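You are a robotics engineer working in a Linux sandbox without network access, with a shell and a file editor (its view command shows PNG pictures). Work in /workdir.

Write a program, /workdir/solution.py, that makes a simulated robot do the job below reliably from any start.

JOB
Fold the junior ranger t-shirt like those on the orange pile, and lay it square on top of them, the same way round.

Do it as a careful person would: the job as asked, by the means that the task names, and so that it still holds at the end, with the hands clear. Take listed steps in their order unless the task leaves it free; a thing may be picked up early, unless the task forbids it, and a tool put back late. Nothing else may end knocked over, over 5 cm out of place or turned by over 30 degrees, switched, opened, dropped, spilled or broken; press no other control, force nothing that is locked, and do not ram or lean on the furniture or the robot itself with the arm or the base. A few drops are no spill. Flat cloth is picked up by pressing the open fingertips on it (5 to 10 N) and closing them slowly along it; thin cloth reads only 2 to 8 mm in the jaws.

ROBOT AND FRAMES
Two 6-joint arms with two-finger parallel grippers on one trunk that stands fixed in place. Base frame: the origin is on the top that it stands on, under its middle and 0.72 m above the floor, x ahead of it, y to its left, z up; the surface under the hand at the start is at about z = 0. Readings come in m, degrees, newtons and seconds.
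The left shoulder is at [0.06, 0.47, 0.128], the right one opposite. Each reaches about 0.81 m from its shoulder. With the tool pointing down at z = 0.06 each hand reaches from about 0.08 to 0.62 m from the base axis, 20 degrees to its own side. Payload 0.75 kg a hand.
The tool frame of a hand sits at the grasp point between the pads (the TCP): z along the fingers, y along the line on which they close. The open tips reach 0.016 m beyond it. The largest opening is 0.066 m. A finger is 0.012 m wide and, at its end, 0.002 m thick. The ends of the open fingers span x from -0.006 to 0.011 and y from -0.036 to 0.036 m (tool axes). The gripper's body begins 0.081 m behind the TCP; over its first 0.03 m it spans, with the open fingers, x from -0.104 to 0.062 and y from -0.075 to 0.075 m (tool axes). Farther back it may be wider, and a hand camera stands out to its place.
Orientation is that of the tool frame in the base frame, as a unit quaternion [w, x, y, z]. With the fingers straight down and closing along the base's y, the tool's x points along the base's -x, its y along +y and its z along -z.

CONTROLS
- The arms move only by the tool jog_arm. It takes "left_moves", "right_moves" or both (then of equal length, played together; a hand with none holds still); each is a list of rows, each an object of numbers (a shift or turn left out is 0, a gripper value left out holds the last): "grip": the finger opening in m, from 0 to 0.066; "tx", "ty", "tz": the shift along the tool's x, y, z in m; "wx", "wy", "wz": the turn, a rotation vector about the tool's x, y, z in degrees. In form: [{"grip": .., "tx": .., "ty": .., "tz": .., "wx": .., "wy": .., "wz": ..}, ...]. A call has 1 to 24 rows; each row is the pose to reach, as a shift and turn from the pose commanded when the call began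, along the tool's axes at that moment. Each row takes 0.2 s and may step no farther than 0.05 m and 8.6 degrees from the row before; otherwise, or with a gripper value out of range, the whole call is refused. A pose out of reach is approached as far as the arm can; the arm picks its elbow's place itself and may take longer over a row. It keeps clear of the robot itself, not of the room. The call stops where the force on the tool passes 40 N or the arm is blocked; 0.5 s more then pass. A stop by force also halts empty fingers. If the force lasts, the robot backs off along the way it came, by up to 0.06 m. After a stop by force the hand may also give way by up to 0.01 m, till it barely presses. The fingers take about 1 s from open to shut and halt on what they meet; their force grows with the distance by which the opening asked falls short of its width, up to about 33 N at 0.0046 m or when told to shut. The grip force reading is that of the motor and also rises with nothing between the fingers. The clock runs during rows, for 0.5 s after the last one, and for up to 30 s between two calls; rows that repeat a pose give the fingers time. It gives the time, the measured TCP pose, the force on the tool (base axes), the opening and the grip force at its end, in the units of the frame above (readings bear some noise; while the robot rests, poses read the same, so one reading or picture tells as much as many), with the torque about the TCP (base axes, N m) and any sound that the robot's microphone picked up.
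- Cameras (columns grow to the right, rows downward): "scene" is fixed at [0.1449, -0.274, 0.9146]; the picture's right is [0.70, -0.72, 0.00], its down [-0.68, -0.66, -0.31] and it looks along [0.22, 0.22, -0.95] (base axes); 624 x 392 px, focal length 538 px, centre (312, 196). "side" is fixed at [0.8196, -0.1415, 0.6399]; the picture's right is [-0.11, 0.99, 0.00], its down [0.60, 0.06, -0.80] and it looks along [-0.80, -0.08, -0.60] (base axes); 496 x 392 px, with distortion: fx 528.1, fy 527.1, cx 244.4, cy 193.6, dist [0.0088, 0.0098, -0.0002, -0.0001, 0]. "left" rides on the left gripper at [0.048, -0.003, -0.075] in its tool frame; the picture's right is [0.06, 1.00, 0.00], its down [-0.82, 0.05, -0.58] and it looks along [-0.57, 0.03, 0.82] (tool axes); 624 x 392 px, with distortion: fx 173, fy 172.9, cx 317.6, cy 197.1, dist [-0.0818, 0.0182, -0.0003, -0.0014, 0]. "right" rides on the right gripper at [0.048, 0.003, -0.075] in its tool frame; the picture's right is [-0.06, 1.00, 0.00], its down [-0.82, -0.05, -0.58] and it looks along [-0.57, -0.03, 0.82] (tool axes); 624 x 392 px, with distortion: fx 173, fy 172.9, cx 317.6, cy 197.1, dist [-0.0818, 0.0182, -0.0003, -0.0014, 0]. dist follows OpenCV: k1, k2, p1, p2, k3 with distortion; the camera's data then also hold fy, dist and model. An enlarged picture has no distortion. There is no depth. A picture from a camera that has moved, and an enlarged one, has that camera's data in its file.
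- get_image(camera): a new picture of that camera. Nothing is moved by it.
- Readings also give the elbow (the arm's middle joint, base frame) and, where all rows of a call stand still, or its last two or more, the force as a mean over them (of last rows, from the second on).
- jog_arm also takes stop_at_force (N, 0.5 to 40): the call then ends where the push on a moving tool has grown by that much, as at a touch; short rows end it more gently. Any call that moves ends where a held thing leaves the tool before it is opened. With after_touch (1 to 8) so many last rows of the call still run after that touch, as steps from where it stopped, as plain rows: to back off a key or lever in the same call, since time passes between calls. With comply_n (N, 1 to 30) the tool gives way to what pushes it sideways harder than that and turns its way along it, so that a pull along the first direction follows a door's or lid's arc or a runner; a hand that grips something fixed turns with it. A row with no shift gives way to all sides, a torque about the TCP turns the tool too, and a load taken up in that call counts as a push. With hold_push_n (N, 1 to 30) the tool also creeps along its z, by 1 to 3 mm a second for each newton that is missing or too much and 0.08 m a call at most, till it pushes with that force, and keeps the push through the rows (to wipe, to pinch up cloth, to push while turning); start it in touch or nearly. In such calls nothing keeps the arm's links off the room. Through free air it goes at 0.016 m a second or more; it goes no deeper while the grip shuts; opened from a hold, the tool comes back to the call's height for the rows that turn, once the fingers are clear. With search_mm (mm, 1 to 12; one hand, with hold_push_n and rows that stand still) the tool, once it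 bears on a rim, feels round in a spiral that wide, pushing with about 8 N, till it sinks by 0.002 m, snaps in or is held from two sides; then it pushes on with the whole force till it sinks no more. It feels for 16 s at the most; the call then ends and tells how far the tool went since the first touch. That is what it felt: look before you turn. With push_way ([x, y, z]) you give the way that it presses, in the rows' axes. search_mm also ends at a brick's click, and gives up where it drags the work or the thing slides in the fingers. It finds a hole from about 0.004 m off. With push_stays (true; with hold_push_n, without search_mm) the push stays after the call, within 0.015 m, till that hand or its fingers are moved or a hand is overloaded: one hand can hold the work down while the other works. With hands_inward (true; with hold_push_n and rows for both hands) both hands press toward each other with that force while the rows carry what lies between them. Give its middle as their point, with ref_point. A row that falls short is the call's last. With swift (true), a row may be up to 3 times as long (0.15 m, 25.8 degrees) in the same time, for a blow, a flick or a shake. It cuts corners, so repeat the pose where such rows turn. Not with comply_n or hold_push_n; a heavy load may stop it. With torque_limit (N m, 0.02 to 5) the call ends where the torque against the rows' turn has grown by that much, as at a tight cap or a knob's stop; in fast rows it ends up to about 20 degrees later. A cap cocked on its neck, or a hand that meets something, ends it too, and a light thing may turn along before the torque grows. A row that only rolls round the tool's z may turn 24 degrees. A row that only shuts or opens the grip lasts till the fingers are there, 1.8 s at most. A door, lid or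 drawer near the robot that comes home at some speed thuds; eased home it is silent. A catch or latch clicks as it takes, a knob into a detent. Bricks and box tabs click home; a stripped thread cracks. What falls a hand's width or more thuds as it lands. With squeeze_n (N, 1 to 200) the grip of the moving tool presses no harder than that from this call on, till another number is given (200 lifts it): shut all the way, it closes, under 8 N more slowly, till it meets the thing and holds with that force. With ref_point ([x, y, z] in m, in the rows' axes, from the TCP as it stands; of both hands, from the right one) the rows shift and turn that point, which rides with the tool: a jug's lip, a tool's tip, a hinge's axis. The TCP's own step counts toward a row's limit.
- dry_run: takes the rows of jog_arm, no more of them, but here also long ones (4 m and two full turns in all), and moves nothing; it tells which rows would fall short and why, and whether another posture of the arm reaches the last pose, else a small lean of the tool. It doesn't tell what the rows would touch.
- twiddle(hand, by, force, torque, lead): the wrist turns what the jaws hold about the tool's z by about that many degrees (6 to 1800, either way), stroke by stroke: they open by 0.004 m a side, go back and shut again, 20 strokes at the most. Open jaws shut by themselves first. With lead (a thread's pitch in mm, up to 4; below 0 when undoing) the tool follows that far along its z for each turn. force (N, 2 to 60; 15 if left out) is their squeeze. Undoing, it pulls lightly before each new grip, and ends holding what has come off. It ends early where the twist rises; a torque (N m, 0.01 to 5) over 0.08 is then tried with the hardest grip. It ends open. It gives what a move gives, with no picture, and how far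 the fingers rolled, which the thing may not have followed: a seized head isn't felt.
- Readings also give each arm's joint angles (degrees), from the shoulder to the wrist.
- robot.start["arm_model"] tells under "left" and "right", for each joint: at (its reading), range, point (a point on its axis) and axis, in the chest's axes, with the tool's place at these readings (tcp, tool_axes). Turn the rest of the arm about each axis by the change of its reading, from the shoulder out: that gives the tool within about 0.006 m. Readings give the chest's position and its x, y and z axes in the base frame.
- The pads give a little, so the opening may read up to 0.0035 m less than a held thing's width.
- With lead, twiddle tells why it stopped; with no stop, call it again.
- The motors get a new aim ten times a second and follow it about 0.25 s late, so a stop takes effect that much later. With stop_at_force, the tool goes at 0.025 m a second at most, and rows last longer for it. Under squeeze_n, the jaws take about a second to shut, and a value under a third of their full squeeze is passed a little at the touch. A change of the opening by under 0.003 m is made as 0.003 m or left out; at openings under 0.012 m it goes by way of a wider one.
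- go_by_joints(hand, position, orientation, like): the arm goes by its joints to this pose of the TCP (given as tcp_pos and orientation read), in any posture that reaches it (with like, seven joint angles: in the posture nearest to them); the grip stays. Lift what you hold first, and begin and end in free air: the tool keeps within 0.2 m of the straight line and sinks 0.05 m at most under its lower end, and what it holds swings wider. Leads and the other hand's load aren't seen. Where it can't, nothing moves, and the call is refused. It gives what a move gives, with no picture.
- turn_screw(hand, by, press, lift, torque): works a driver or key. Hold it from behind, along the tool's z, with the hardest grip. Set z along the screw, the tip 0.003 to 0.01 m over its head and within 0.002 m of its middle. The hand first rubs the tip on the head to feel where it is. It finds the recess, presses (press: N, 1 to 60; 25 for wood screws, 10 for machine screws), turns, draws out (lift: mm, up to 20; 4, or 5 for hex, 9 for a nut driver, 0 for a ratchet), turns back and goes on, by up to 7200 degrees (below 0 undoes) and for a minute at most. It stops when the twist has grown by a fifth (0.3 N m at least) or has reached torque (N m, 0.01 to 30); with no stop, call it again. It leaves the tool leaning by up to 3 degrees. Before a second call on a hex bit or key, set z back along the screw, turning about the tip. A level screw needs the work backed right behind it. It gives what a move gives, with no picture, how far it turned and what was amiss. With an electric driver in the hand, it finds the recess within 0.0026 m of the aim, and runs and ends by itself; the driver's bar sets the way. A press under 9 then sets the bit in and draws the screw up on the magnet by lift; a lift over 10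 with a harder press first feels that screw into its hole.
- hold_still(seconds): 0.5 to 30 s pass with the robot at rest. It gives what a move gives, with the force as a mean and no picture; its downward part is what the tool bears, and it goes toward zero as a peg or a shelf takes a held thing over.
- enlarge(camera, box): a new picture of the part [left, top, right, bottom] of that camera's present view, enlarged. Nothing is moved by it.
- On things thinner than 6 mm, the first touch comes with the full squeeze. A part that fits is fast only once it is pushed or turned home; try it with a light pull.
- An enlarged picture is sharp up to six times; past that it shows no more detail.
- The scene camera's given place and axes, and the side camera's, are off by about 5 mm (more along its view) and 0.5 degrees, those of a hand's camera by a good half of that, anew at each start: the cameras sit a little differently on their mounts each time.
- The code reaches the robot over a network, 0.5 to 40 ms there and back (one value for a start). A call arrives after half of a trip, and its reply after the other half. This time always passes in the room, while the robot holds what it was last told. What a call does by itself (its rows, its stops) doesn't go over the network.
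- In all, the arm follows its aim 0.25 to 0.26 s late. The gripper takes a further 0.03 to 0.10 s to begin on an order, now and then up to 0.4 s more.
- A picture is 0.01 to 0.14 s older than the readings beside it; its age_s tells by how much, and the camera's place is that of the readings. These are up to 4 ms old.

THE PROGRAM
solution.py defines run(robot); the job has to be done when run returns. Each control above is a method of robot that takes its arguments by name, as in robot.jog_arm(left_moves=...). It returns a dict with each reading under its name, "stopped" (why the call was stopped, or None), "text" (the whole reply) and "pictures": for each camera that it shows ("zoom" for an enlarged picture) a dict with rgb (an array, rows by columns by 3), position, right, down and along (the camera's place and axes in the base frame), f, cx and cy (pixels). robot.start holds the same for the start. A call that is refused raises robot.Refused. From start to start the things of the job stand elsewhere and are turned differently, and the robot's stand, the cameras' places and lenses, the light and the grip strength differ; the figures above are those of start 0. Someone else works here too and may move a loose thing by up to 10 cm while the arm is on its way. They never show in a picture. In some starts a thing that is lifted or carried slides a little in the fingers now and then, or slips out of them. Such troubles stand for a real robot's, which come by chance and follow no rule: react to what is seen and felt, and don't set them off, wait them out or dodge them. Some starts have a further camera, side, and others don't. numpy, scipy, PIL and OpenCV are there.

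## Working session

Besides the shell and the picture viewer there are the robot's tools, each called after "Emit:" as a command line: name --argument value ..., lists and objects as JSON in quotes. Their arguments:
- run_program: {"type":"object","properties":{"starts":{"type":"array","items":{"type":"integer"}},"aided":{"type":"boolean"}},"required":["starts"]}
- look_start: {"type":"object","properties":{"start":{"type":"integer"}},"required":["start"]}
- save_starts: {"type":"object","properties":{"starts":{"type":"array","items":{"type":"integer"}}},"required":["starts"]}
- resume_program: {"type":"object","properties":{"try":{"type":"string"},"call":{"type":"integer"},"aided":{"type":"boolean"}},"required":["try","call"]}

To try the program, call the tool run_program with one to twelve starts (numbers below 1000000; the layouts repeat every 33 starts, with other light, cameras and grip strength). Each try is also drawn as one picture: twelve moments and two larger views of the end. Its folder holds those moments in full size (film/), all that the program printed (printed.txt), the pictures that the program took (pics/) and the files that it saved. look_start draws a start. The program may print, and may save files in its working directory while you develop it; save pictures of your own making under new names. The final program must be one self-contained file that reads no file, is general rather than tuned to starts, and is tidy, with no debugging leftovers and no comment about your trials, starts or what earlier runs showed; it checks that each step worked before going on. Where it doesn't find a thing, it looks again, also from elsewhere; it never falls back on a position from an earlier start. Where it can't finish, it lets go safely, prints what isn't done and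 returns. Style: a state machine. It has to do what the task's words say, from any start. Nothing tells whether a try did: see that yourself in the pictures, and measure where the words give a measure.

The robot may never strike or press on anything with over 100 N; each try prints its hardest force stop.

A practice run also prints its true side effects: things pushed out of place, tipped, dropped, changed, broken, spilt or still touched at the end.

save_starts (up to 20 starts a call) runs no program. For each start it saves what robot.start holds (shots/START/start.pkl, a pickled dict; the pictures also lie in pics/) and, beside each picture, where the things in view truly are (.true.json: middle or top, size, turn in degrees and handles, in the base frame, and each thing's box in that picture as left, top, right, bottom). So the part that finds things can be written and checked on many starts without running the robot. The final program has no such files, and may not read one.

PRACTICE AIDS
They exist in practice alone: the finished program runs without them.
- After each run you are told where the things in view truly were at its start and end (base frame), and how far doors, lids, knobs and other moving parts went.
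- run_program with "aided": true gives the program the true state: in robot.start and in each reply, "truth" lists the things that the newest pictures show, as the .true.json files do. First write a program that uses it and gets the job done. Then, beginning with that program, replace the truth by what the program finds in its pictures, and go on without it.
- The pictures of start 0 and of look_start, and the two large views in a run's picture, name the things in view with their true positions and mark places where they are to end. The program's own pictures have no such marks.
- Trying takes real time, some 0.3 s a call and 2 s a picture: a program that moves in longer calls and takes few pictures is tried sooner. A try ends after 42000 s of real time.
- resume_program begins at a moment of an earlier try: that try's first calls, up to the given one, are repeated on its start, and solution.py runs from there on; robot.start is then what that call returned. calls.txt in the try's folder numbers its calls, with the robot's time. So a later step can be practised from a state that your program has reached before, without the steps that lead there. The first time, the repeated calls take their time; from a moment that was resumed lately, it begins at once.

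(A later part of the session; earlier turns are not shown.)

```bash
cd /workdir; python3 -c "
import pickle, json, numpy as np
from PIL import Image, ImageDraw
ims=[]
for s in range(36):
    d=pickle.load(open(f'shots/{s}/start.pkl','rb'))
    t=json.load(open(f'shots/{s}/pics/000_scene.true.json'))
    p=d['pictures']['scene']
    print(s, list(d['pictures']), np.round(p['position'],2), np.round(p['along'],2), p['f'], p['rgb'].shape, d['chest position'])
    for th in t['things']:
        print('    ', {k:v for k,v in th.items() if k not in ('box','corners')})
    im=Image.fromarray(p['rgb']); ImageDraw.Draw(im).text((5,5),str(s),fill=(255,255,0)); ims.append(im)
for k in range(3):
    W=Image.new('RGB',(624*3,392*4))
    for i in range(12):
        W.paste(ims[k*12+i],((i%3)*624,(i//3)*392))
    W.save(f'/tmp/scene{k}.png')
"
```

```text
0 ['scene', 'right', 'left', 'side'] [ 0.14 -0.27  0.91] [ 0.22  0.22 -0.95] 538.5 (392, 624, 3) [0.0, -0.0, 0.1281]
     {'name': 'orange t-shirt', 'centre': [0.264, -0.101, 0.002], 'top_z': 0.008, 'own_corners': [[0.525, -0.216, 0.002], [0.456, 0.11, 0.002], [0.099, 0.122, 0.003], [0.204, -0.372, 0.003]], 'lies_open': 1.0, 'neck': [0.066, -0.143, 0.002]}
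     {'name': 'folded orange t-shirt', 'centre': [0.32, 0.262, 0.031], 'size': [0.189, 0.229, 0.021], 'yaw': 113.0, 'tilt': 0, 'foot_top_z': [0.021, 0.042]}
     {'name': 'folded orange t-shirt', 'centre': [0.323, 0.26, 0.01], 'size': [0.189, 0.229, 0.021], 'yaw': 110.0, 'tilt': 0, 'foot_top_z': [-0.002, 0.022]}
1 ['scene', 'right', 'left', 'side'] [ 0.01 -0.15  0.85] [ 0.26 -0.02 -0.96] 538.5 (392, 624, 3) [0.0002, 0.0, 0.1279]
     {'name': 'orange t-shirt', 'centre': [0.264, -0.101, 0.002], 'top_z': 0.008, 'own_corners': [[0.525, -0.216, 0.002], [0.456, 0.11, 0.002], [0.099, 0.122, 0.003], [0.204, -0.372, 0.003]], 'lies_open': 1.0, 'neck': [0.066, -0.143, 0.002]}
     {'name': 'folded orange t-shirt', 'centre': [0.283, 0.332, 0.031], 'size': [0.189, 0.229, 0.021], 'yaw': 112.0, 'tilt': 0, 'foot_top_z': [0.021, 0.042]}
     {'name': 'folded orange t-shirt', 'centre': [0.286, 0.329, 0.01], 'size': [0.189, 0.229, 0.021], 'yaw': 110.0, 'tilt': 0, 'foot_top_z': [-0.002, 0.022]}
2 ['scene', 'right', 'left', 'side'] [ 0.05 -0.26  0.87] [ 0.29  0.15 -0.95] 538.5 (392, 624, 3) [-0.0002, -0.0, 0.1281]
     {'name': 'orange t-shirt', 'centre': [0.264, -0.101, 0.002], 'top_z': 0.008, 'own_corners': [[0.525, -0.216, 0.002], [0.456, 0.11, 0.002], [0.099, 0.122, 0.003], [0.204, -0.372, 0.003]], 'lies_open': 1.0, 'neck': [0.066, -0.143, 0.002]}
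     {'name': 'folded orange t-shirt', 'centre': [0.348, 0.357, 0.031], 'size': [0.189, 0.229, 0.021], 'yaw': 79.0, 'tilt': 0, 'foot_top_z': [0.021, 0.042]}
     {'name': 'folded orange t-shirt', 'centre': [0.35, 0.357, 0.01], 'size': [0.189, 0.229, 0.021], 'yaw': 76.0, 'tilt': 0, 'foot_top_z': [-0.002, 0.022]}
3 ['scene', 'right', 'left', 'side'] [ 0.13 -0.19  0.85] [ 0.2   0.19 -0.96] 538.5 (392, 624, 3) [-0.0001, -0.0, 0.1282]
     {'name': 'orange t-shirt', 'centre': [0.264, -0.101, 0.002], 'top_z': 0.008, 'own_corners': [[0.525, -0.216, 0.002], [0.456, 0.11, 0.002], [0.099, 0.122, 0.003], [0.204, -0.372, 0.003]], 'lies_open': 1.0, 'neck': [0.066, -0.143, 0.002]}
     {'name': 'folded orange t-shirt', 'centre': [0.28, 0.242, 0.031], 'size': [0.189, 0.229, 0.021], 'yaw': 78.0, 'tilt': 0, 'foot_top_z': [0.021, 0.042]}
     {'name': 'folded orange t-shirt', 'centre': [0.282, 0.241, 0.01], 'size': [0.189, 0.229, 0.021], 'yaw': 75.0, 'tilt': 0, 'foot_top_z': [-0.002, 0.022]}
4 ['scene', 'right', 'left', 'side'] [-0.04 -0.32  0.85] [ 0.43  0.25 -0.87] 538.5 (392, 624, 3) [-0.0001, 0.0001, 0.1278]
     {'name': 'orange t-shirt', 'centre': [0.264, -0.101, 0.002], 'top_z': 0.008, 'own_corners': [[0.525, -0.216, 0.002], [0.456, 0.11, 0.002], [0.099, 0.122, 0.003], [0.204, -0.372, 0.003]], 'lies_open': 1.0, 'neck': [0.066, -0.143, 0.002]}
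     {'name': 'folded orange t-shirt', 'centre': [0.335, 0.336, 0.031], 'size': [0.189, 0.229, 0.021], 'yaw': 100.0, 'tilt': 0, 'foot_top_z': [0.021, 0.042]}
     {'name': 'folded orange t-shirt', 'centre': [0.335, 0.326, 0.01], 'size': [0.189, 0.229, 0.021], 'yaw': 98.0, 'tilt': 0, 'foot_top_z': [-0.002, 0.022]}
5 ['scene', 'right', 'left', 'side'] [-0.02 -0.13  0.87] [ 0.33 -0.07 -0.94] 538.5 (392, 624, 3) [0.0002, -0.0003, 0.1279]
     {'name': 'orange t-shirt', 'centre': [0.264, -0.101, 0.002], 'top_z': 0.008, 'own_corners': [[0.525, -0.216, 0.002], [0.456, 0.11, 0.002], [0.099, 0.122, 0.003], [0.204, -0.372, 0.003]], 'lies_open': 1.0, 'neck': [0.066, -0.143, 0.002]}
     {'name': 'folded orange t-shirt', 'centre': [0.327, 0.264, 0.031], 'size': [0.189, 0.229, 0.021], 'yaw': 117.0, 'tilt': 0, 'foot_top_z': [0.021, 0.042]}
     {'name': 'folded orange t-shirt', 'centre': [0.33, 0.265, 0.01], 'size': [0.189, 0.229, 0.021], 'yaw': 115.0, 'tilt': 0, 'foot_top_z': [-0.002, 0.022]}
6 ['scene', 'right', 'left', 'side'] [-0.09 -0.14  0.78] [ 0.46  0.06 -0.88] 538.5 (392, 624, 3) [-0.0, -0.0, 0.128]
     {'name': 'orange t-shirt', 'centre': [0.264, -0.101, 0.002], 'top_z': 0.008, 'own_corners': [[0.525, -0.216, 0.002], [0.456, 0.11, 0.002], [0.099, 0.122, 0.003], [0.204, -0.372, 0.003]], 'lies_open': 1.0, 'neck': [0.066, -0.143, 0.002]}
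     {'name': 'folded orange t-shirt', 'centre': [0.347, 0.326, 0.031], 'size': [0.189, 0.229, 0.021], 'yaw': 80.0, 'tilt': 0, 'foot_top_z': [0.021, 0.042]}
     {'name': 'folded orange t-shirt', 'centre': [0.349, 0.327, 0.01], 'size': [0.189, 0.229, 0.021], 'yaw': 78.0, 'tilt': 0, 'foot_top_z': [-0.002, 0.022]}
7 ['scene', 'right', 'left', 'side'] [ 0.22 -0.07  0.85] [-0.12  0.01 -0.99] 538.5 (392, 624, 3) [0.0001, -0.0, 0.128]
     {'name': 'orange t-shirt', 'centre': [0.264, -0.101, 0.002], 'top_z': 0.008, 'own_corners': [[0.525, -0.216, 0.002], [0.456, 0.11, 0.002], [0.099, 0.122, 0.003], [0.204, -0.372, 0.003]], 'lies_open': 1.0, 'neck': [0.066, -0.143, 0.002]}
     {'name': 'folded orange t-shirt', 'centre': [0.349, 0.336, 0.031], 'size': [0.189, 0.229, 0.021], 'yaw': 86.0, 'tilt': 0, 'foot_top_z': [0.021, 0.042]}
     {'name': 'folded orange t-shirt', 'centre': [0.351, 0.336, 0.01], 'size': [0.189, 0.229, 0.021], 'yaw': 83.0, 'tilt': 0, 'foot_top_z': [-0.002, 0.022]}
8 ['scene', 'right', 'left', 'side'] [ 0.1  -0.23  0.84] [ 0.22  0.24 -0.94] 538.5 (392, 624, 3) [0.0, -0.0001, 0.1281]
     {'name': 'orange t-shirt', 'centre': [0.264, -0.101, 0.002], 'top_z': 0.008, 'own_corners': [[0.525, -0.216, 0.002], [0.456, 0.11, 0.002], [0.099, 0.122, 0.003], [0.204, -0.372, 0.003]], 'lies_open': 1.0, 'neck': [0.066, -0.143, 0.002]}
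     {'name': 'folded orange t-shirt', 'centre': [0.36, 0.339, 0.031], 'size': [0.189, 0.229, 0.021], 'yaw': 79.0, 'tilt': 0, 'foot_top_z': [0.021, 0.042]}
     {'name': 'folded orange t-shirt', 'centre': [0.362, 0.34, 0.01], 'size': [0.189, 0.229, 0.021], 'yaw': 77.0, 'tilt': 0, 'foot_top_z': [-0.002, 0.022]}
9 ['scene', 'right', 'left', 'side'] [ 0.04 -0.02  0.82] [ 0.26 -0.12 -0.96] 514.4 (392, 624, 3) [-0.0, 0.0001, 0.1281]
     {'name': 'orange t-shirt', 'centre': [0.264, -0.101, 0.002], 'top_z': 0.008, 'own_corners': [[0.525, -0.216, 0.002], [0.456, 0.11, 0.002], [0.099, 0.122, 0.003], [0.204, -0.372, 0.003]], 'lies_open': 1.0, 'neck': [0.066, -0.143, 0.002]}
     {'name': 'folded orange t-shirt', 'centre': [0.361, 0.287, 0.031], 'size': [0.189, 0.229, 0.021], 'yaw': 110.0, 'tilt': 0, 'foot_top_z': [0.021, 0.042]}
     {'name': 'folded orange t-shirt', 'centre': [0.363, 0.282, 0.01], 'size': [0.189, 0.229, 0.021], 'yaw': 107.0, 'tilt': 0, 'foot_top_z': [-0.002, 0.022]}
10 ['scene', 'right', 'left', 'side'] [-0.05 -0.24  0.83] [ 0.4   0.17 -0.9 ] 538.5 (392, 624, 3) [0.0, 0.0001, 0.128]
     {'name': 'orange t-shirt', 'centre': [0.264, -0.101, 0.002], 'top_z': 0.008, 'own_corners': [[0.525, -0.216, 0.002], [0.456, 0.11, 0.002], [0.099, 0.122, 0.003], [0.204, -0.372, 0.003]], 'lies_open': 1.0, 'neck': [0.066, -0.143, 0.002]}
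     {'name': 'folded orange t-shirt', 'centre': [0.271, 0.313, 0.031], 'size': [0.189, 0.229, 0.021], 'yaw': 111.0, 'tilt': 0, 'foot_top_z': [0.021, 0.042]}
     {'name': 'folded orange t-shirt', 'centre': [0.273, 0.308, 0.01], 'size': [0.189, 0.229, 0.021], 'yaw': 108.0, 'tilt': 0, 'foot_top_z': [-0.002, 0.022]}
11 ['scene', 'right', 'left', 'side'] [ 0.04 -0.08  0.86] [ 0.24 -0.11 -0.97] 477.7 (392, 624, 3) [0.0001, 0.0, 0.128]
     {'name': 'orange t-shirt', 'centre': [0.264, -0.101, 0.002], 'top_z': 0.008, 'own_corners': [[0.525, -0.216, 0.002], [0.456, 0.11, 0.002], [0.099, 0.122, 0.003], [0.204, -0.372, 0.003]], 'lies_open': 1.0, 'neck': [0.066, -0.143, 0.002]}
     {'name': 'folded orange t-shirt', 'centre': [0.285, 0.318, 0.031], 'size': [0.189, 0.229, 0.021], 'yaw': 77.0, 'tilt': 0, 'foot_top_z': [0.021, 0.042]}
     {'name': 'folded orange t-shirt', 'centre': [0.286, 0.317, 0.01], 'size': [0.189, 0.229, 0.021], 'yaw': 74.0, 'tilt': 0, 'foot_top_z': [-0.002, 0.022]}
12 ['scene', 'right', 'left', 'side'] [ 0.08 -0.2   0.83] [ 0.21  0.23 -0.95] 538.5 (392, 624, 3) [0.0001, -0.0, 0.1282]
     {'name': 'orange t-shirt', 'centre': [0.264, -0.101, 0.002], 'top_z': 0.008, 'own_corners': [[0.525, -0.216, 0.002], [0.456, 0.11, 0.002], [0.099, 0.122, 0.003], [0.204, -0.372, 0.003]], 'lies_open': 1.0, 'neck': [0.066, -0.143, 0.002]}
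     {'name': 'folded orange t-shirt', 'centre': [0.335, 0.38, 0.031], 'size': [0.189, 0.229, 0.021], 'yaw': 92.0, 'tilt': 0, 'foot_top_z': [0.021, 0.042]}
     {'name': 'folded orange t-shirt', 'centre': [0.336, 0.377, 0.01], 'size': [0.189, 0.229, 0.021], 'yaw': 89.0, 'tilt': 0, 'foot_top_z': [-0.002, 0.022]}
13 ['scene', 'right', 'left', 'side'] [ 0.04 -0.08  0.82] [ 0.22 -0.02 -0.98] 538.5 (392, 624, 3) [0.0001, -0.0001, 0.1281]
     {'name': 'orange t-shirt', 'centre': [0.264, -0.101, 0.002], 'top_z': 0.008, 'own_corners': [[0.525, -0.216, 0.002], [0.456, 0.11, 0.002], [0.099, 0.122, 0.003], [0.204, -0.372, 0.003]], 'lies_open': 1.0, 'neck': [0.066, -0.143, 0.002]}
     {'name': 'folded orange t-shirt', 'centre': [0.358, 0.368, 0.031], 'size': [0.189, 0.229, 0.021], 'yaw': 93.0, 'tilt': 0, 'foot_top_z': [0.021, 0.042]}
     {'name': 'folded orange t-shirt', 'centre': [0.358, 0.363, 0.01], 'size': [0.189, 0.229, 0.021], 'yaw': 90.0, 'tilt': 0, 'foot_top_z': [-0.002, 0.022]}
14 ['scene', 'right', 'left', 'side'] [ 0.05 -0.11  0.84] [ 0.19 -0.02 -0.98] 538.5 (392, 624, 3) [-0.0, 0.0001, 0.1281]
     {'name': 'orange t-shirt', 'centre': [0.264, -0.101, 0.002], 'top_z': 0.008, 'own_corners': [[0.525, -0.216, 0.002], [0.456, 0.11, 0.002], [0.099, 0.122, 0.003], [0.204, -0.372, 0.003]], 'lies_open': 1.0, 'neck': [0.066, -0.143, 0.002]}
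     {'name': 'folded orange t-shirt', 'centre': [0.271, 0.258, 0.031], 'size': [0.189, 0.229, 0.021], 'yaw': 80.0, 'tilt': 0, 'foot_top_z': [0.021, 0.042]}
     {'name': 'folded orange t-shirt', 'centre': [0.273, 0.259, 0.01], 'size': [0.189, 0.229, 0.021], 'yaw': 78.0, 'tilt': 0, 'foot_top_z': [-0.002, 0.022]}
15 ['scene', 'right', 'left', 'side'] [-0.07 -0.16  0.84] [ 0.39 -0.03 -0.92] 538.5 (392, 624, 3) [-0.0002, -0.0001, 0.1281]
     {'name': 'orange t-shirt', 'centre': [0.264, -0.101, 0.002], 'top_z': 0.008, 'own_corners': [[0.525, -0.216, 0.002], [0.456, 0.11, 0.002], [0.099, 0.122, 0.003], [0.204, -0.372, 0.003]], 'lies_open': 1.0, 'neck': [0.066, -0.143, 0.002]}
     {'name': 'folded orange t-shirt', 'centre': [0.29, 0.304, 0.031], 'size': [0.189, 0.229, 0.021], 'yaw': 71.0, 'tilt': 0, 'foot_top_z': [0.021, 0.042]}
     {'name': 'folded orange t-shirt', 'centre': [0.292, 0.298, 0.01], 'size': [0.189, 0.229, 0.021], 'yaw': 69.0, 'tilt': 0, 'foot_top_z': [-0.002, 0.022]}
16 ['scene', 'right', 'left', 'side'] [ 0.15 -0.13  0.89] [ 0.13  0.04 -0.99] 538.5 (392, 624, 3) [0.0, 0.0001, 0.1279]
     {'name': 'orange t-shirt', 'centre': [0.264, -0.101, 0.002], 'top_z': 0.008, 'own_corners': [[0.525, -0.216, 0.002], [0.456, 0.11, 0.002], [0.099, 0.122, 0.003], [0.204, -0.372, 0.003]], 'lies_open': 1.0, 'neck': [0.066, -0.143, 0.002]}
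     {'name': 'folded orange t-shirt', 'centre': [0.338, 0.371, 0.031], 'size': [0.189, 0.229, 0.021], 'yaw': 71.0, 'tilt': 0, 'foot_top_z': [0.021, 0.042]}
     {'name': 'folded orange t-shirt', 'centre': [0.34, 0.365, 0.01], 'size': [0.189, 0.229, 0.021], 'yaw': 68.0, 'tilt': 0, 'foot_top_z': [-0.002, 0.022]}
17 ['scene', 'right', 'left', 'side'] [-0.03 -0.21  0.88] [ 0.34  0.02 -0.94] 538.5 (392, 624, 3) [-0.0001, -0.0001, 0.128]
     {'name': 'orange t-shirt', 'centre': [0.264, -0.101, 0.002], 'top_z': 0.008, 'own_corners': [[0.525, -0.216, 0.002], [0.456, 0.11, 0.002], [0.099, 0.122, 0.003], [0.204, -0.372, 0.003]], 'lies_open': 1.0, 'neck': [0.066, -0.143, 0.002]}
     {'name': 'folded orange t-shirt', 'centre': [0.286, 0.334, 0.031], 'size': [0.189, 0.229, 0.021], 'yaw': 99.0, 'tilt': 0, 'foot_top_z': [0.021, 0.042]}
     {'name': 'folded orange t-shirt', 'centre': [0.287, 0.325, 0.01], 'size': [0.189, 0.229, 0.021], 'yaw': 97.0, 'tilt': 0, 'foot_top_z': [-0.002, 0.022]}
18 ['scene', 'right', 'left', 'side'] [-0.05  0.08  1.17] [ 0.28 -0.19 -0.94] 538.5 (392, 624, 3) [0.0001, 0.0, 0.1281]
     {'name': 'orange t-shirt', 'centre': [0.264, -0.101, 0.002], 'top_z': 0.008, 'own_corners': [[0.525, -0.216, 0.002], [0.456, 0.11, 0.002], [0.099, 0.122, 0.003], [0.204, -0.372, 0.003]], 'lies_open': 1.0, 'neck': [0.066, -0.143, 0.002]}
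     {'name': 'folded orange t-shirt', 'centre': [0.371, 0.34, 0.031], 'size': [0.189, 0.229, 0.021], 'yaw': 95.0, 'tilt': 0, 'foot_top_z': [0.021, 0.042]}
     {'name': 'folded orange t-shirt', 'centre': [0.371, 0.334, 0.01], 'size': [0.189, 0.229, 0.021], 'yaw': 92.0, 'tilt': 0, 'foot_top_z': [-0.002, 0.022]}
19 ['scene', 'right', 'left', 'side'] [ 0.08 -0.17  0.88] [ 0.2   0.02 -0.98] 538.5 (392, 624, 3) [-0.0, -0.0, 0.1281]
     {'name': 'orange t-shirt', 'centre': [0.264, -0.101, 0.002], 'top_z': 0.008, 'own_corners': [[0.525, -0.216, 0.002], [0.456, 0.11, 0.002], [0.099, 0.122, 0.003], [0.204, -0.372, 0.003]], 'lies_open': 1.0, 'neck': [0.066, -0.143, 0.002]}
     {'name': 'folded orange t-shirt', 'centre': [0.343, 0.284, 0.031], 'size': [0.189, 0.229, 0.021], 'yaw': 111.0, 'tilt': 0, 'foot_top_z': [0.021, 0.042]}
     {'name': 'folded orange t-shirt', 'centre': [0.346, 0.28, 0.01], 'size': [0.189, 0.229, 0.021], 'yaw': 108.0, 'tilt': 0, 'foot_top_z': [-0.002, 0.022]}
20 ['scene', 'right', 'left', 'side'] [ 0.11 -0.02  0.84] [ 0.17 -0.1  -0.98] 494.8 (392, 624, 3) [0.0, 0.0, 0.128]
     {'name': 'orange t-shirt', 'centre': [0.264, -0.101, 0.002], 'top_z': 0.008, 'own_corners': [[0.525, -0.216, 0.002], [0.456, 0.11, 0.002], [0.099, 0.122, 0.003], [0.204, -0.372, 0.003]], 'lies_open': 1.0, 'neck': [0.066, -0.143, 0.002]}
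     {'name': 'folded orange t-shirt', 'centre': [0.306, 0.282, 0.031], 'size': [0.189, 0.229, 0.021], 'yaw': 105.0, 'tilt': 0, 'foot_top_z': [0.021, 0.042]}
     {'name': 'folded orange t-shirt', 'centre': [0.307, 0.273, 0.01], 'size': [0.189, 0.229, 0.021], 'yaw': 103.0, 'tilt': 0, 'foot_top_z': [-0.002, 0.022]}
21 ['scene', 'right', 'left', 'side'] [ 0.02 -0.08  0.83] [ 0.27 -0.04 -0.96] 538.5 (392, 624, 3) [-0.0001, -0.0002, 0.1279]
     {'name': 'orange t-shirt', 'centre': [0.264, -0.101, 0.002], 'top_z': 0.008, 'own_corners': [[0.525, -0.216, 0.002], [0.456, 0.11, 0.002], [0.099, 0.122, 0.003], [0.204, -0.372, 0.003]], 'lies_open': 1.0, 'neck': [0.066, -0.143, 0.002]}
     {'name': 'folded orange t-shirt', 'centre': [0.38, 0.366, 0.031], 'size': [0.189, 0.229, 0.021], 'yaw': 96.0, 'tilt': 0, 'foot_top_z': [0.021, 0.042]}
     {'name': 'folded orange t-shirt', 'centre': [0.38, 0.359, 0.01], 'size': [0.189, 0.229, 0.021], 'yaw': 94.0, 'tilt': 0, 'foot_top_z': [-0.002, 0.022]}
22 ['scene', 'right', 'left', 'side'] [ 0.07 -0.23  0.9 ] [ 0.21  0.07 -0.97] 538.5 (392, 624, 3) [0.0, -0.0002, 0.128]
     {'name': 'orange t-shirt', 'centre': [0.264, -0.101, 0.002], 'top_z': 0.008, 'own_corners': [[0.525, -0.216, 0.002], [0.456, 0.11, 0.002], [0.099, 0.122, 0.003], [0.204, -0.372, 0.003]], 'lies_open': 1.0, 'neck': [0.066, -0.143, 0.002]}
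     {'name': 'folded orange t-shirt', 'centre': [0.318, 0.295, 0.031], 'size': [0.189, 0.229, 0.021], 'yaw': 104.0, 'tilt': 0, 'foot_top_z': [0.021, 0.042]}
     {'name': 'folded orange t-shirt', 'centre': [0.319, 0.286, 0.01], 'size': [0.189, 0.229, 0.021], 'yaw': 101.0, 'tilt': 0, 'foot_top_z': [-0.002, 0.022]}
23 ['scene', 'right', 'left', 'side'] [ 0.06 -0.28  0.86] [ 0.31  0.25 -0.92] 538.5 (392, 624, 3) [-0.0, 0.0, 0.128]
     {'name': 'orange t-shirt', 'centre': [0.264, -0.101, 0.002], 'top_z': 0.008, 'own_corners': [[0.525, -0.216, 0.002], [0.456, 0.11, 0.002], [0.099, 0.122, 0.003], [0.204, -0.372, 0.003]], 'lies_open': 1.0, 'neck': [0.066, -0.143, 0.002]}
     {'name': 'folded orange t-shirt', 'centre': [0.291, 0.358, 0.031], 'size': [0.189, 0.229, 0.021], 'yaw': 81.0, 'tilt': 0, 'foot_top_z': [0.021, 0.042]}
     {'name': 'folded orange t-shirt', 'centre': [0.292, 0.36, 0.01], 'size': [0.189, 0.229, 0.021], 'yaw': 79.0, 'tilt': 0, 'foot_top_z': [-0.002, 0.022]}
24 ['scene', 'right', 'left', 'side'] [ 0.14 -0.18  0.87] [ 0.18  0.16 -0.97] 538.5 (392, 624, 3) [0.0001, -0.0, 0.1279]
     {'name': 'orange t-shirt', 'centre': [0.264, -0.101, 0.002], 'top_z': 0.008, 'own_corners': [[0.525, -0.216, 0.002], [0.456, 0.11, 0.002], [0.099, 0.122, 0.003], [0.204, -0.372, 0.003]], 'lies_open': 1.0, 'neck': [0.066, -0.143, 0.002]}
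     {'name': 'folded orange t-shirt', 'centre': [0.36, 0.348, 0.031], 'size': [0.189, 0.229, 0.021], 'yaw': 68.0, 'tilt': 0, 'foot_top_z': [0.021, 0.042]}
     {'name': 'folded orange t-shirt', 'centre': [0.362, 0.339, 0.01], 'size': [0.189, 0.229, 0.021], 'yaw': 65.0, 'tilt': 0, 'foot_top_z': [-0.002, 0.022]}
25 ['scene', 'right', 'left', 'side'] [0.08 0.04 0.85] [ 0.27 -0.25 -0.93] 421.8 (392, 624, 3) [0.0002, -0.0, 0.128]
     {'name': 'orange t-shirt', 'centre': [0.264, -0.101, 0.002], 'top_z': 0.008, 'own_corners': [[0.525, -0.216, 0.002], [0.456, 0.11, 0.002], [0.099, 0.122, 0.003], [0.204, -0.372, 0.003]], 'lies_open': 1.0, 'neck': [0.066, -0.143, 0.002]}
     {'name': 'folded orange t-shirt', 'centre': [0.309, 0.281, 0.031], 'size': [0.189, 0.229, 0.021], 'yaw': 101.0, 'tilt': 0, 'foot_top_z': [0.021, 0.042]}
     {'name': 'folded orange t-shirt', 'centre': [0.309, 0.272, 0.01], 'size': [0.189, 0.229, 0.021], 'yaw': 98.0, 'tilt': 0, 'foot_top_z': [-0.002, 0.022]}
26 ['scene', 'right', 'left', 'side'] [ 0.   -0.04  0.87] [ 0.32 -0.17 -0.93] 443.6 (392, 624, 3) [0.0001, -0.0, 0.1281]
     {'name': 'orange t-shirt', 'centre': [0.264, -0.101, 0.002], 'top_z': 0.008, 'own_corners': [[0.525, -0.216, 0.002], [0.456, 0.11, 0.002], [0.099, 0.122, 0.003], [0.204, -0.372, 0.003]], 'lies_open': 1.0, 'neck': [0.066, -0.143, 0.002]}
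     {'name': 'folded orange t-shirt', 'centre': [0.31, 0.275, 0.031], 'size': [0.189, 0.229, 0.021], 'yaw': 112.0, 'tilt': 0, 'foot_top_z': [0.021, 0.042]}
     {'name': 'folded orange t-shirt', 'centre': [0.313, 0.272, 0.01], 'size': [0.189, 0.229, 0.021], 'yaw': 110.0, 'tilt': 0, 'foot_top_z': [-0.002, 0.022]}
27 ['scene', 'right', 'left', 'side'] [ 0.07 -0.3   0.82] [ 0.25  0.37 -0.89] 538.5 (392, 624, 3) [0.0001, -0.0001, 0.128]
     {'name': 'orange t-shirt', 'centre': [0.264, -0.101, 0.002], 'top_z': 0.008, 'own_corners': [[0.525, -0.216, 0.002], [0.456, 0.11, 0.002], [0.099, 0.122, 0.003], [0.204, -0.372, 0.003]], 'lies_open': 1.0, 'neck': [0.066, -0.143, 0.002]}
     {'name': 'folded orange t-shirt', 'centre': [0.297, 0.356, 0.031], 'size': [0.189, 0.229, 0.021], 'yaw': 84.0, 'tilt': 0, 'foot_top_z': [0.021, 0.042]}
     {'name': 'folded orange t-shirt', 'centre': [0.299, 0.357, 0.01], 'size': [0.189, 0.229, 0.021], 'yaw': 82.0, 'tilt': 0, 'foot_top_z': [-0.002, 0.022]}
28 ['scene', 'right', 'left', 'side'] [-0.04 -0.33  0.82] [ 0.42  0.32 -0.85] 538.5 (392, 624, 3) [-0.0001, -0.0, 0.1279]
     {'name': 'orange t-shirt', 'centre': [0.264, -0.101, 0.002], 'top_z': 0.008, 'own_corners': [[0.525, -0.216, 0.002], [0.456, 0.11, 0.002], [0.099, 0.122, 0.003], [0.204, -0.372, 0.003]], 'lies_open': 1.0, 'neck': [0.066, -0.143, 0.002]}
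     {'name': 'folded orange t-shirt', 'centre': [0.24, 0.3, 0.031], 'size': [0.189, 0.229, 0.021], 'yaw': 78.0, 'tilt': 0, 'foot_top_z': [0.021, 0.042]}
     {'name': 'folded orange t-shirt', 'centre': [0.241, 0.3, 0.01], 'size': [0.189, 0.229, 0.021], 'yaw': 76.0, 'tilt': 0, 'foot_top_z': [-0.002, 0.022]}
29 ['scene', 'right', 'left', 'side'] [0.02 0.06 0.8 ] [ 0.31 -0.23 -0.92] 527.9 (392, 624, 3) [-0.0, 0.0001, 0.128]
     {'name': 'orange t-shirt', 'centre': [0.264, -0.101, 0.002], 'top_z': 0.008, 'own_corners': [[0.525, -0.216, 0.002], [0.456, 0.11, 0.002], [0.099, 0.122, 0.003], [0.204, -0.372, 0.003]], 'lies_open': 1.0, 'neck': [0.066, -0.143, 0.002]}
     {'name': 'folded orange t-shirt', 'centre': [0.383, 0.362, 0.031], 'size': [0.189, 0.229, 0.021], 'yaw': 91.0, 'tilt': 0, 'foot_top_z': [0.021, 0.042]}
     {'name': 'folded orange t-shirt', 'centre': [0.385, 0.359, 0.01], 'size': [0.189, 0.229, 0.021], 'yaw': 88.0, 'tilt': 0, 'foot_top_z': [-0.002, 0.022]}
30 ['scene', 'right', 'left', 'side'] [ 0.11 -0.06  0.89] [ 0.23 -0.03 -0.97] 403.9 (392, 624, 3) [0.0001, -0.0001, 0.128]
     {'name': 'orange t-shirt', 'centre': [0.264, -0.101, 0.002], 'top_z': 0.008, 'own_corners': [[0.525, -0.216, 0.002], [0.456, 0.11, 0.002], [0.099, 0.122, 0.003], [0.204, -0.372, 0.003]], 'lies_open': 1.0, 'neck': [0.066, -0.143, 0.002]}
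     {'name': 'folded orange t-shirt', 'centre': [0.251, 0.279, 0.031], 'size': [0.189, 0.229, 0.021], 'yaw': 64.0, 'tilt': 0, 'foot_top_z': [0.021, 0.042]}
     {'name': 'folded orange t-shirt', 'centre': [0.252, 0.271, 0.01], 'size': [0.189, 0.229, 0.021], 'yaw': 61.0, 'tilt': 0, 'foot_top_z': [-0.002, 0.022]}
31 ['scene', 'right', 'left', 'side'] [ 0.06 -0.23  0.85] [ 0.25  0.17 -0.95] 538.5 (392, 624, 3) [-0.0, -0.0001, 0.1278]
     {'name': 'orange t-shirt', 'centre': [0.264, -0.101, 0.002], 'top_z': 0.008, 'own_corners': [[0.525, -0.216, 0.002], [0.456, 0.11, 0.002], [0.099, 0.122, 0.003], [0.204, -0.372, 0.003]], 'lies_open': 1.0, 'neck': [0.066, -0.143, 0.002]}
     {'name': 'folded orange t-shirt', 'centre': [0.336, 0.246, 0.031], 'size': [0.189, 0.229, 0.021], 'yaw': 117.0, 'tilt': 0, 'foot_top_z': [0.021, 0.042]}
     {'name': 'folded orange t-shirt', 'centre': [0.34, 0.247, 0.01], 'size': [0.189, 0.229, 0.021], 'yaw': 115.0, 'tilt': 0, 'foot_top_z': [-0.002, 0.022]}
32 ['scene', 'right', 'left', 'side'] [-0.05 -0.19  0.82] [ 0.39  0.06 -0.92] 538.5 (392, 624, 3) [-0.0001, 0.0002, 0.128]
     {'name': 'orange t-shirt', 'centre': [0.264, -0.101, 0.002], 'top_z': 0.008, 'own_corners': [[0.525, -0.216, 0.002], [0.456, 0.11, 0.002], [0.099, 0.122, 0.003], [0.204, -0.372, 0.003]], 'lies_open': 1.0, 'neck': [0.066, -0.143, 0.002]}
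     {'name': 'folded orange t-shirt', 'centre': [0.323, 0.246, 0.031], 'size': [0.189, 0.229, 0.021], 'yaw': 113.0, 'tilt': 0, 'foot_top_z': [0.021, 0.042]}
     {'name': 'folded orange t-shirt', 'centre': [0.325, 0.244, 0.01], 'size': [0.189, 0.229, 0.021], 'yaw': 110.0, 'tilt': 0, 'foot_top_z': [-0.002, 0.022]}
33 ['scene', 'right', 'left', 'side'] [-0.03  0.09  1.16] [ 0.26 -0.19 -0.95] 538.5 (392, 624, 3) [-0.0001, -0.0002, 0.1279]
     {'name': 'orange t-shirt', 'centre': [0.264, -0.101, 0.002], 'top_z': 0.008, 'own_corners': [[0.525, -0.216, 0.002], [0.456, 0.11, 0.002], [0.099, 0.122, 0.003], [0.204, -0.372, 0.003]], 'lies_open': 1.0, 'neck': [0.066, -0.143, 0.002]}
     {'name': 'folded orange t-shirt', 'centre': [0.32, 0.262, 0.031], 'size': [0.189, 0.229, 0.021], 'yaw': 113.0, 'tilt': 0, 'foot_top_z': [0.021, 0.042]}
     {'name': 'folded orange t-shirt', 'centre': [0.323, 0.26, 0.01], 'size': [0.189, 0.229, 0.021], 'yaw': 110.0, 'tilt': 0, 'foot_top_z': [-0.002, 0.022]}
34 ['scene', 'right', 'left', 'side'] [ 0.15 -0.21  0.89] [ 0.17  0.1  -0.98] 538.5 (392, 624, 3) [0.0, 0.0002, 0.1279]
     {'name': 'orange t-shirt', 'centre': [0.264, -0.101, 0.002], 'top_z': 0.008, 'own_corners': [[0.525, -0.216, 0.002], [0.456, 0.11, 0.002], [0.099, 0.122, 0.003], [0.204, -0.372, 0.003]], 'lies_open': 1.0, 'neck': [0.066, -0.143, 0.002]}
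     {'name': 'folded orange t-shirt', 'centre': [0.283, 0.332, 0.031], 'size': [0.189, 0.229, 0.021], 'yaw': 112.0, 'tilt': 0, 'foot_top_z': [0.021, 0.042]}
     {'name': 'folded orange t-shirt', 'centre': [0.286, 0.329, 0.01], 'size': [0.189, 0.229, 0.021], 'yaw': 110.0, 'tilt': 0, 'foot_top_z': [-0.002, 0.022]}
35 ['scene', 'right', 'left', 'side'] [-0.04 -0.3   0.8 ] [ 0.41  0.31 -0.86] 538.5 (392, 624, 3) [-0.0002, -0.0001, 0.128]
     {'name': 'orange t-shirt', 'centre': [0.264, -0.101, 0.002], 'top_z': 0.008, 'own_corners': [[0.525, -0.216, 0.002], [0.456, 0.11, 0.002], [0.099, 0.122, 0.003], [0.204, -0.372, 0.003]], 'lies_open': 1.0, 'neck': [0.066, -0.143, 0.002]}
     {'name': 'folded orange t-shirt', 'centre': [0.348, 0.357, 0.031], 'size': [0.189, 0.229, 0.021], 'yaw': 79.0, 'tilt': 0, 'foot_top_z': [0.021, 0.042]}
     {'name': 'folded orange t-shirt', 'centre': [0.35, 0.357, 0.01], 'size': [0.189, 0.229, 0.021], 'yaw': 76.0, 'tilt': 0, 'foot_top_z': [-0.002, 0.022]}
```

View /tmp/scene0.png

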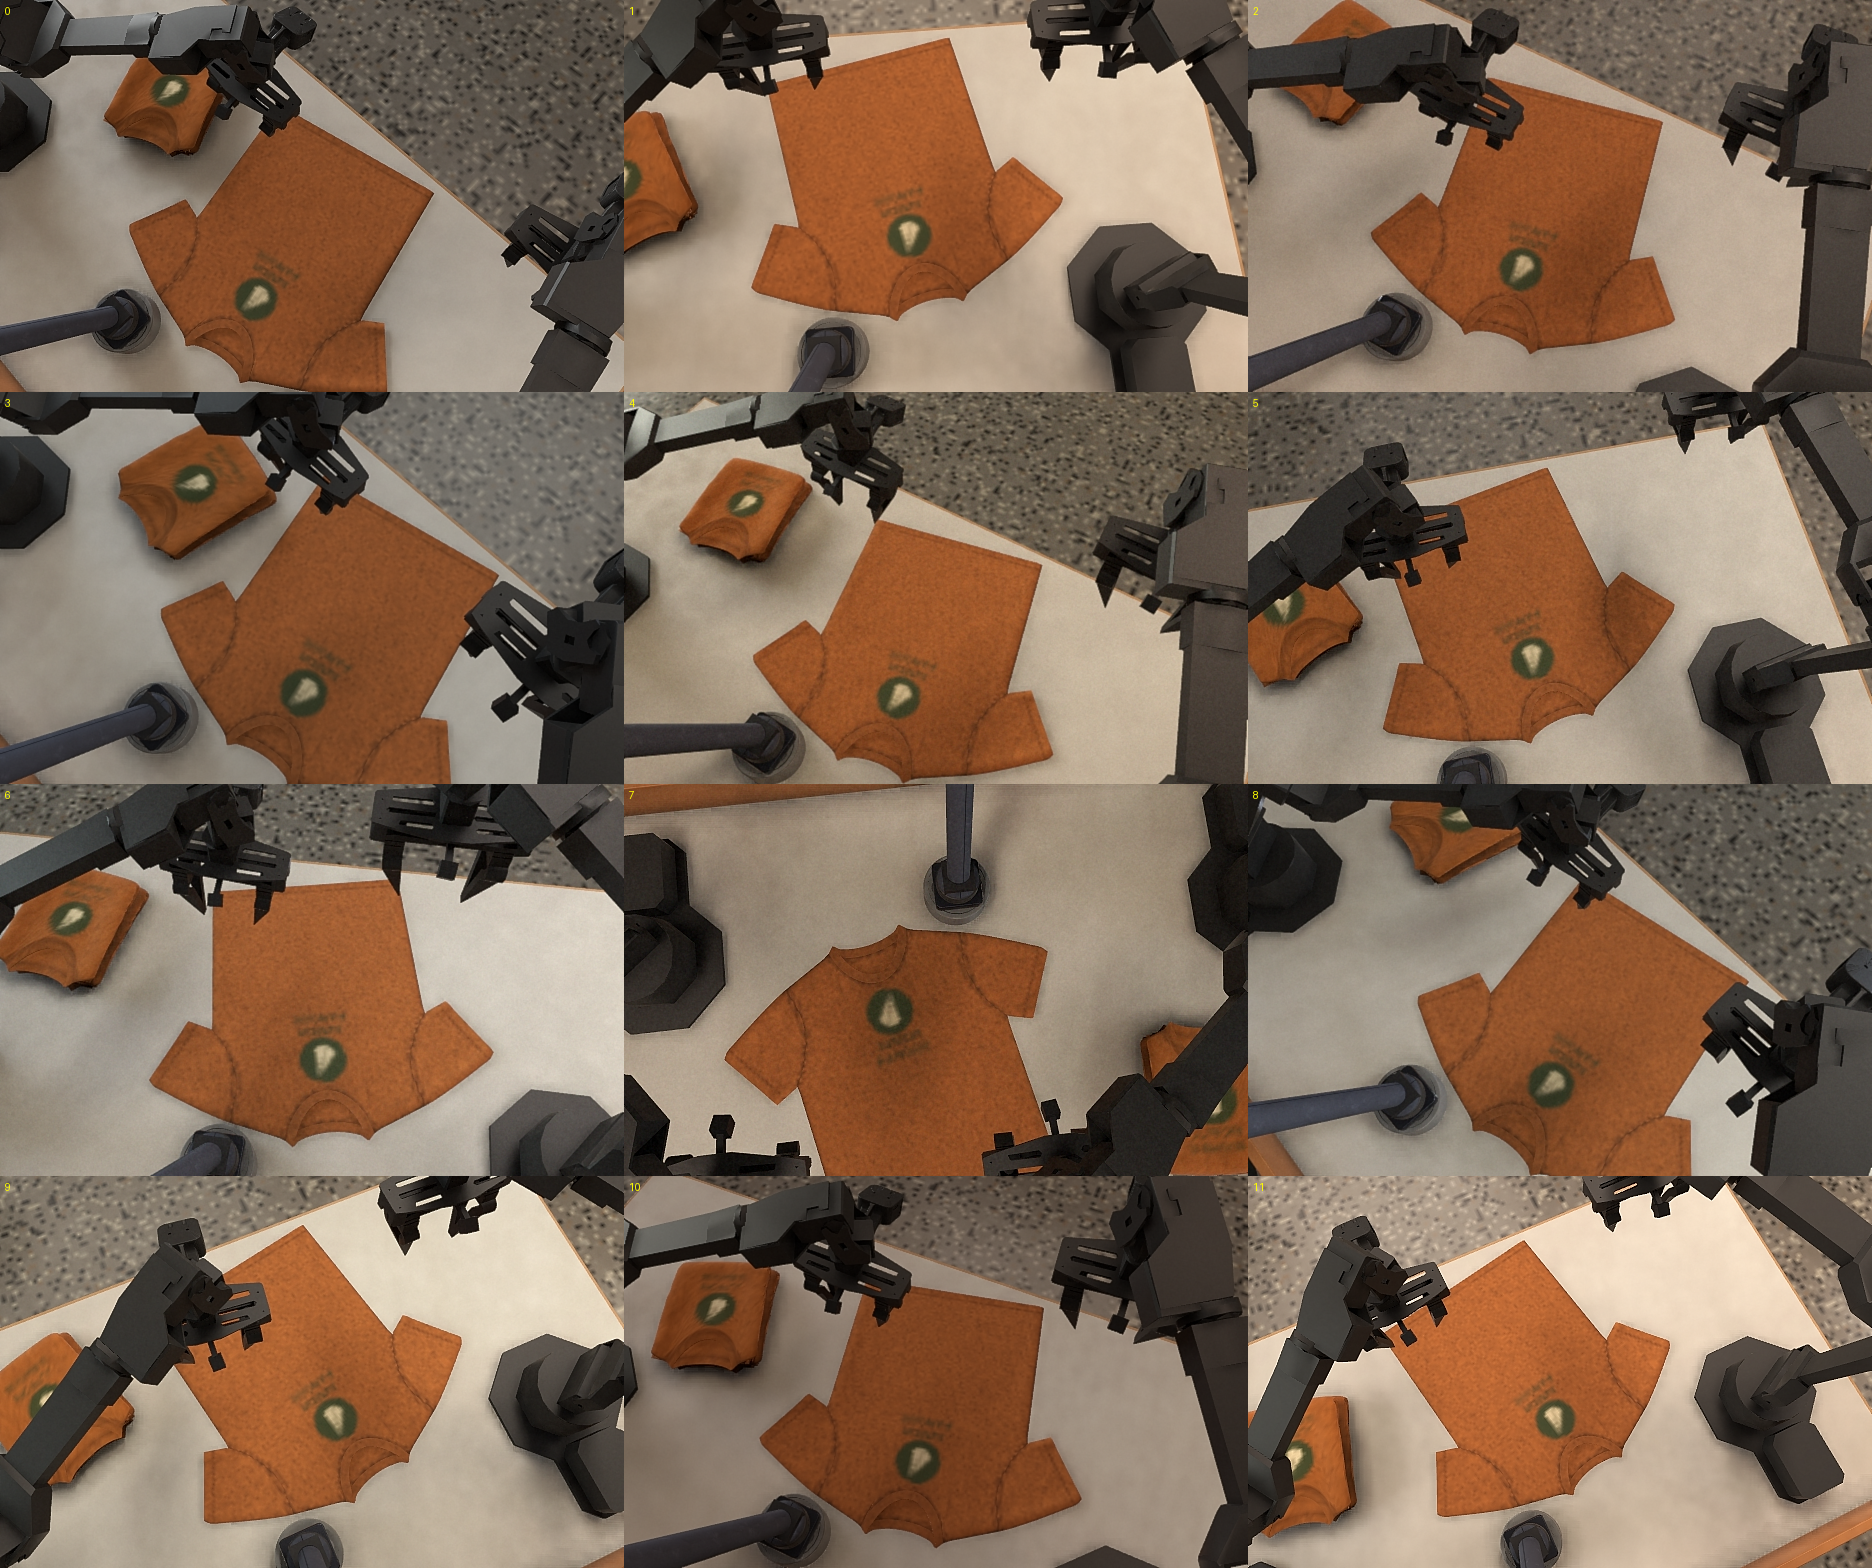

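```bash
cd /workdir; mkdir -p dev; cat > dev/util.py <<'E'
import numpy as np, cv2, pickle, json
from PIL import Image, ImageDraw
def project(p, P):
    P=np.asarray(P,float); d=P-np.asarray(p['position'])
    z=d@np.asarray(p['along']); x=d@np.asarray(p['right'])/z; y=d@np.asarray(p['down'])/z
    r2=x*x+y*y
    if p.get('dist') is not None:
        k1,k2,p1,p2,k3=p['dist']
        r2c=np.minimum(r2,9)
        s=1+k1*r2c+k2*r2c**2+k3*r2c**3
        x,y=x*s+2*p1*x*y+p2*(r2+2*x*x), y*s+p1*(r2+2*y*y)+2*p2*x*y
    u=p['cx']+p['f']*x; v=p['cy']+p.get('fy',p['f'])*y
    bad=(z<=0.01)|(r2>6)
    return np.stack([np.where(bad,-1e4,u),np.where(bad,-1e4,v)],-1)
def top(p,z=0.0,x0=-0.1,x1=0.7,y0=-0.6,y1=0.6,res=0.0015):
    xs=np.arange(x1,x0,-res); ys=np.arange(y1,y0,-res)
    X,Y=np.meshgrid(xs,ys,indexing='ij')
    uv=project(p,np.stack([X,Y,np.full_like(X,z)],-1)).astype(np.float32)
    return cv2.remap(p['rgb'],uv[...,0]-0.5,uv[...,1]-0.5,cv2.INTER_LINEAR)
def grid(im,x0=-0.1,x1=0.7,y0=-0.6,y1=0.6,res=0.0015,step=0.1):
    im=im.copy()
    for x in np.arange(np.ceil(x0/step)*step,x1,step):
        r=int((x1-x)/res); cv2.line(im,(0,r),(im.shape[1],r),(0,255,255),1); cv2.putText(im,f'{x:.2f}',(2,r-2),0,0.35,(255,255,0))
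    for y in np.arange(np.ceil(y0/step)*step,y1,step):
        c=int((y1-y)/res); cv2.line(im,(c,0),(c,im.shape[0]),(0,255,255),1); cv2.putText(im,f'{y:.2f}',(c+2,12),0,0.35,(255,255,0))
    return im
def load(s): return pickle.load(open(f'/workdir/shots/{s}/start.pkl','rb'))
def loadpic(path):
    p=json.load(open(path.replace('.png','.json'))); p={k:(np.array(v) if isinstance(v,list) else v) for k,v in p.items()}
    p['rgb']=np.array(Image.open(path).convert('RGB')); return p
def sheet(ims,n,path):
    h=max(i.shape[0] for i in ims); w=max(i.shape[1] for i in ims)
    W=np.zeros((h*((len(ims)+n-1)//n),w*n,3),np.uint8)
    for i,im in enumerate(ims):
        W[(i//n)*h:(i//n)*h+im.shape[0],(i%n)*w:(i%n)*w+im.shape[1]]=im
    Image.fromarray(W).save(path)
E
python3 -c "
import sys; sys.path.insert(0,'dev')
from util import *
ims=[]
for s in (3,18,30,33):
    ims.append(grid(top(load(s)['pictures']['scene'])))
sheet(ims,2,'/tmp/a.png')
"
```

```text
(no output)
```

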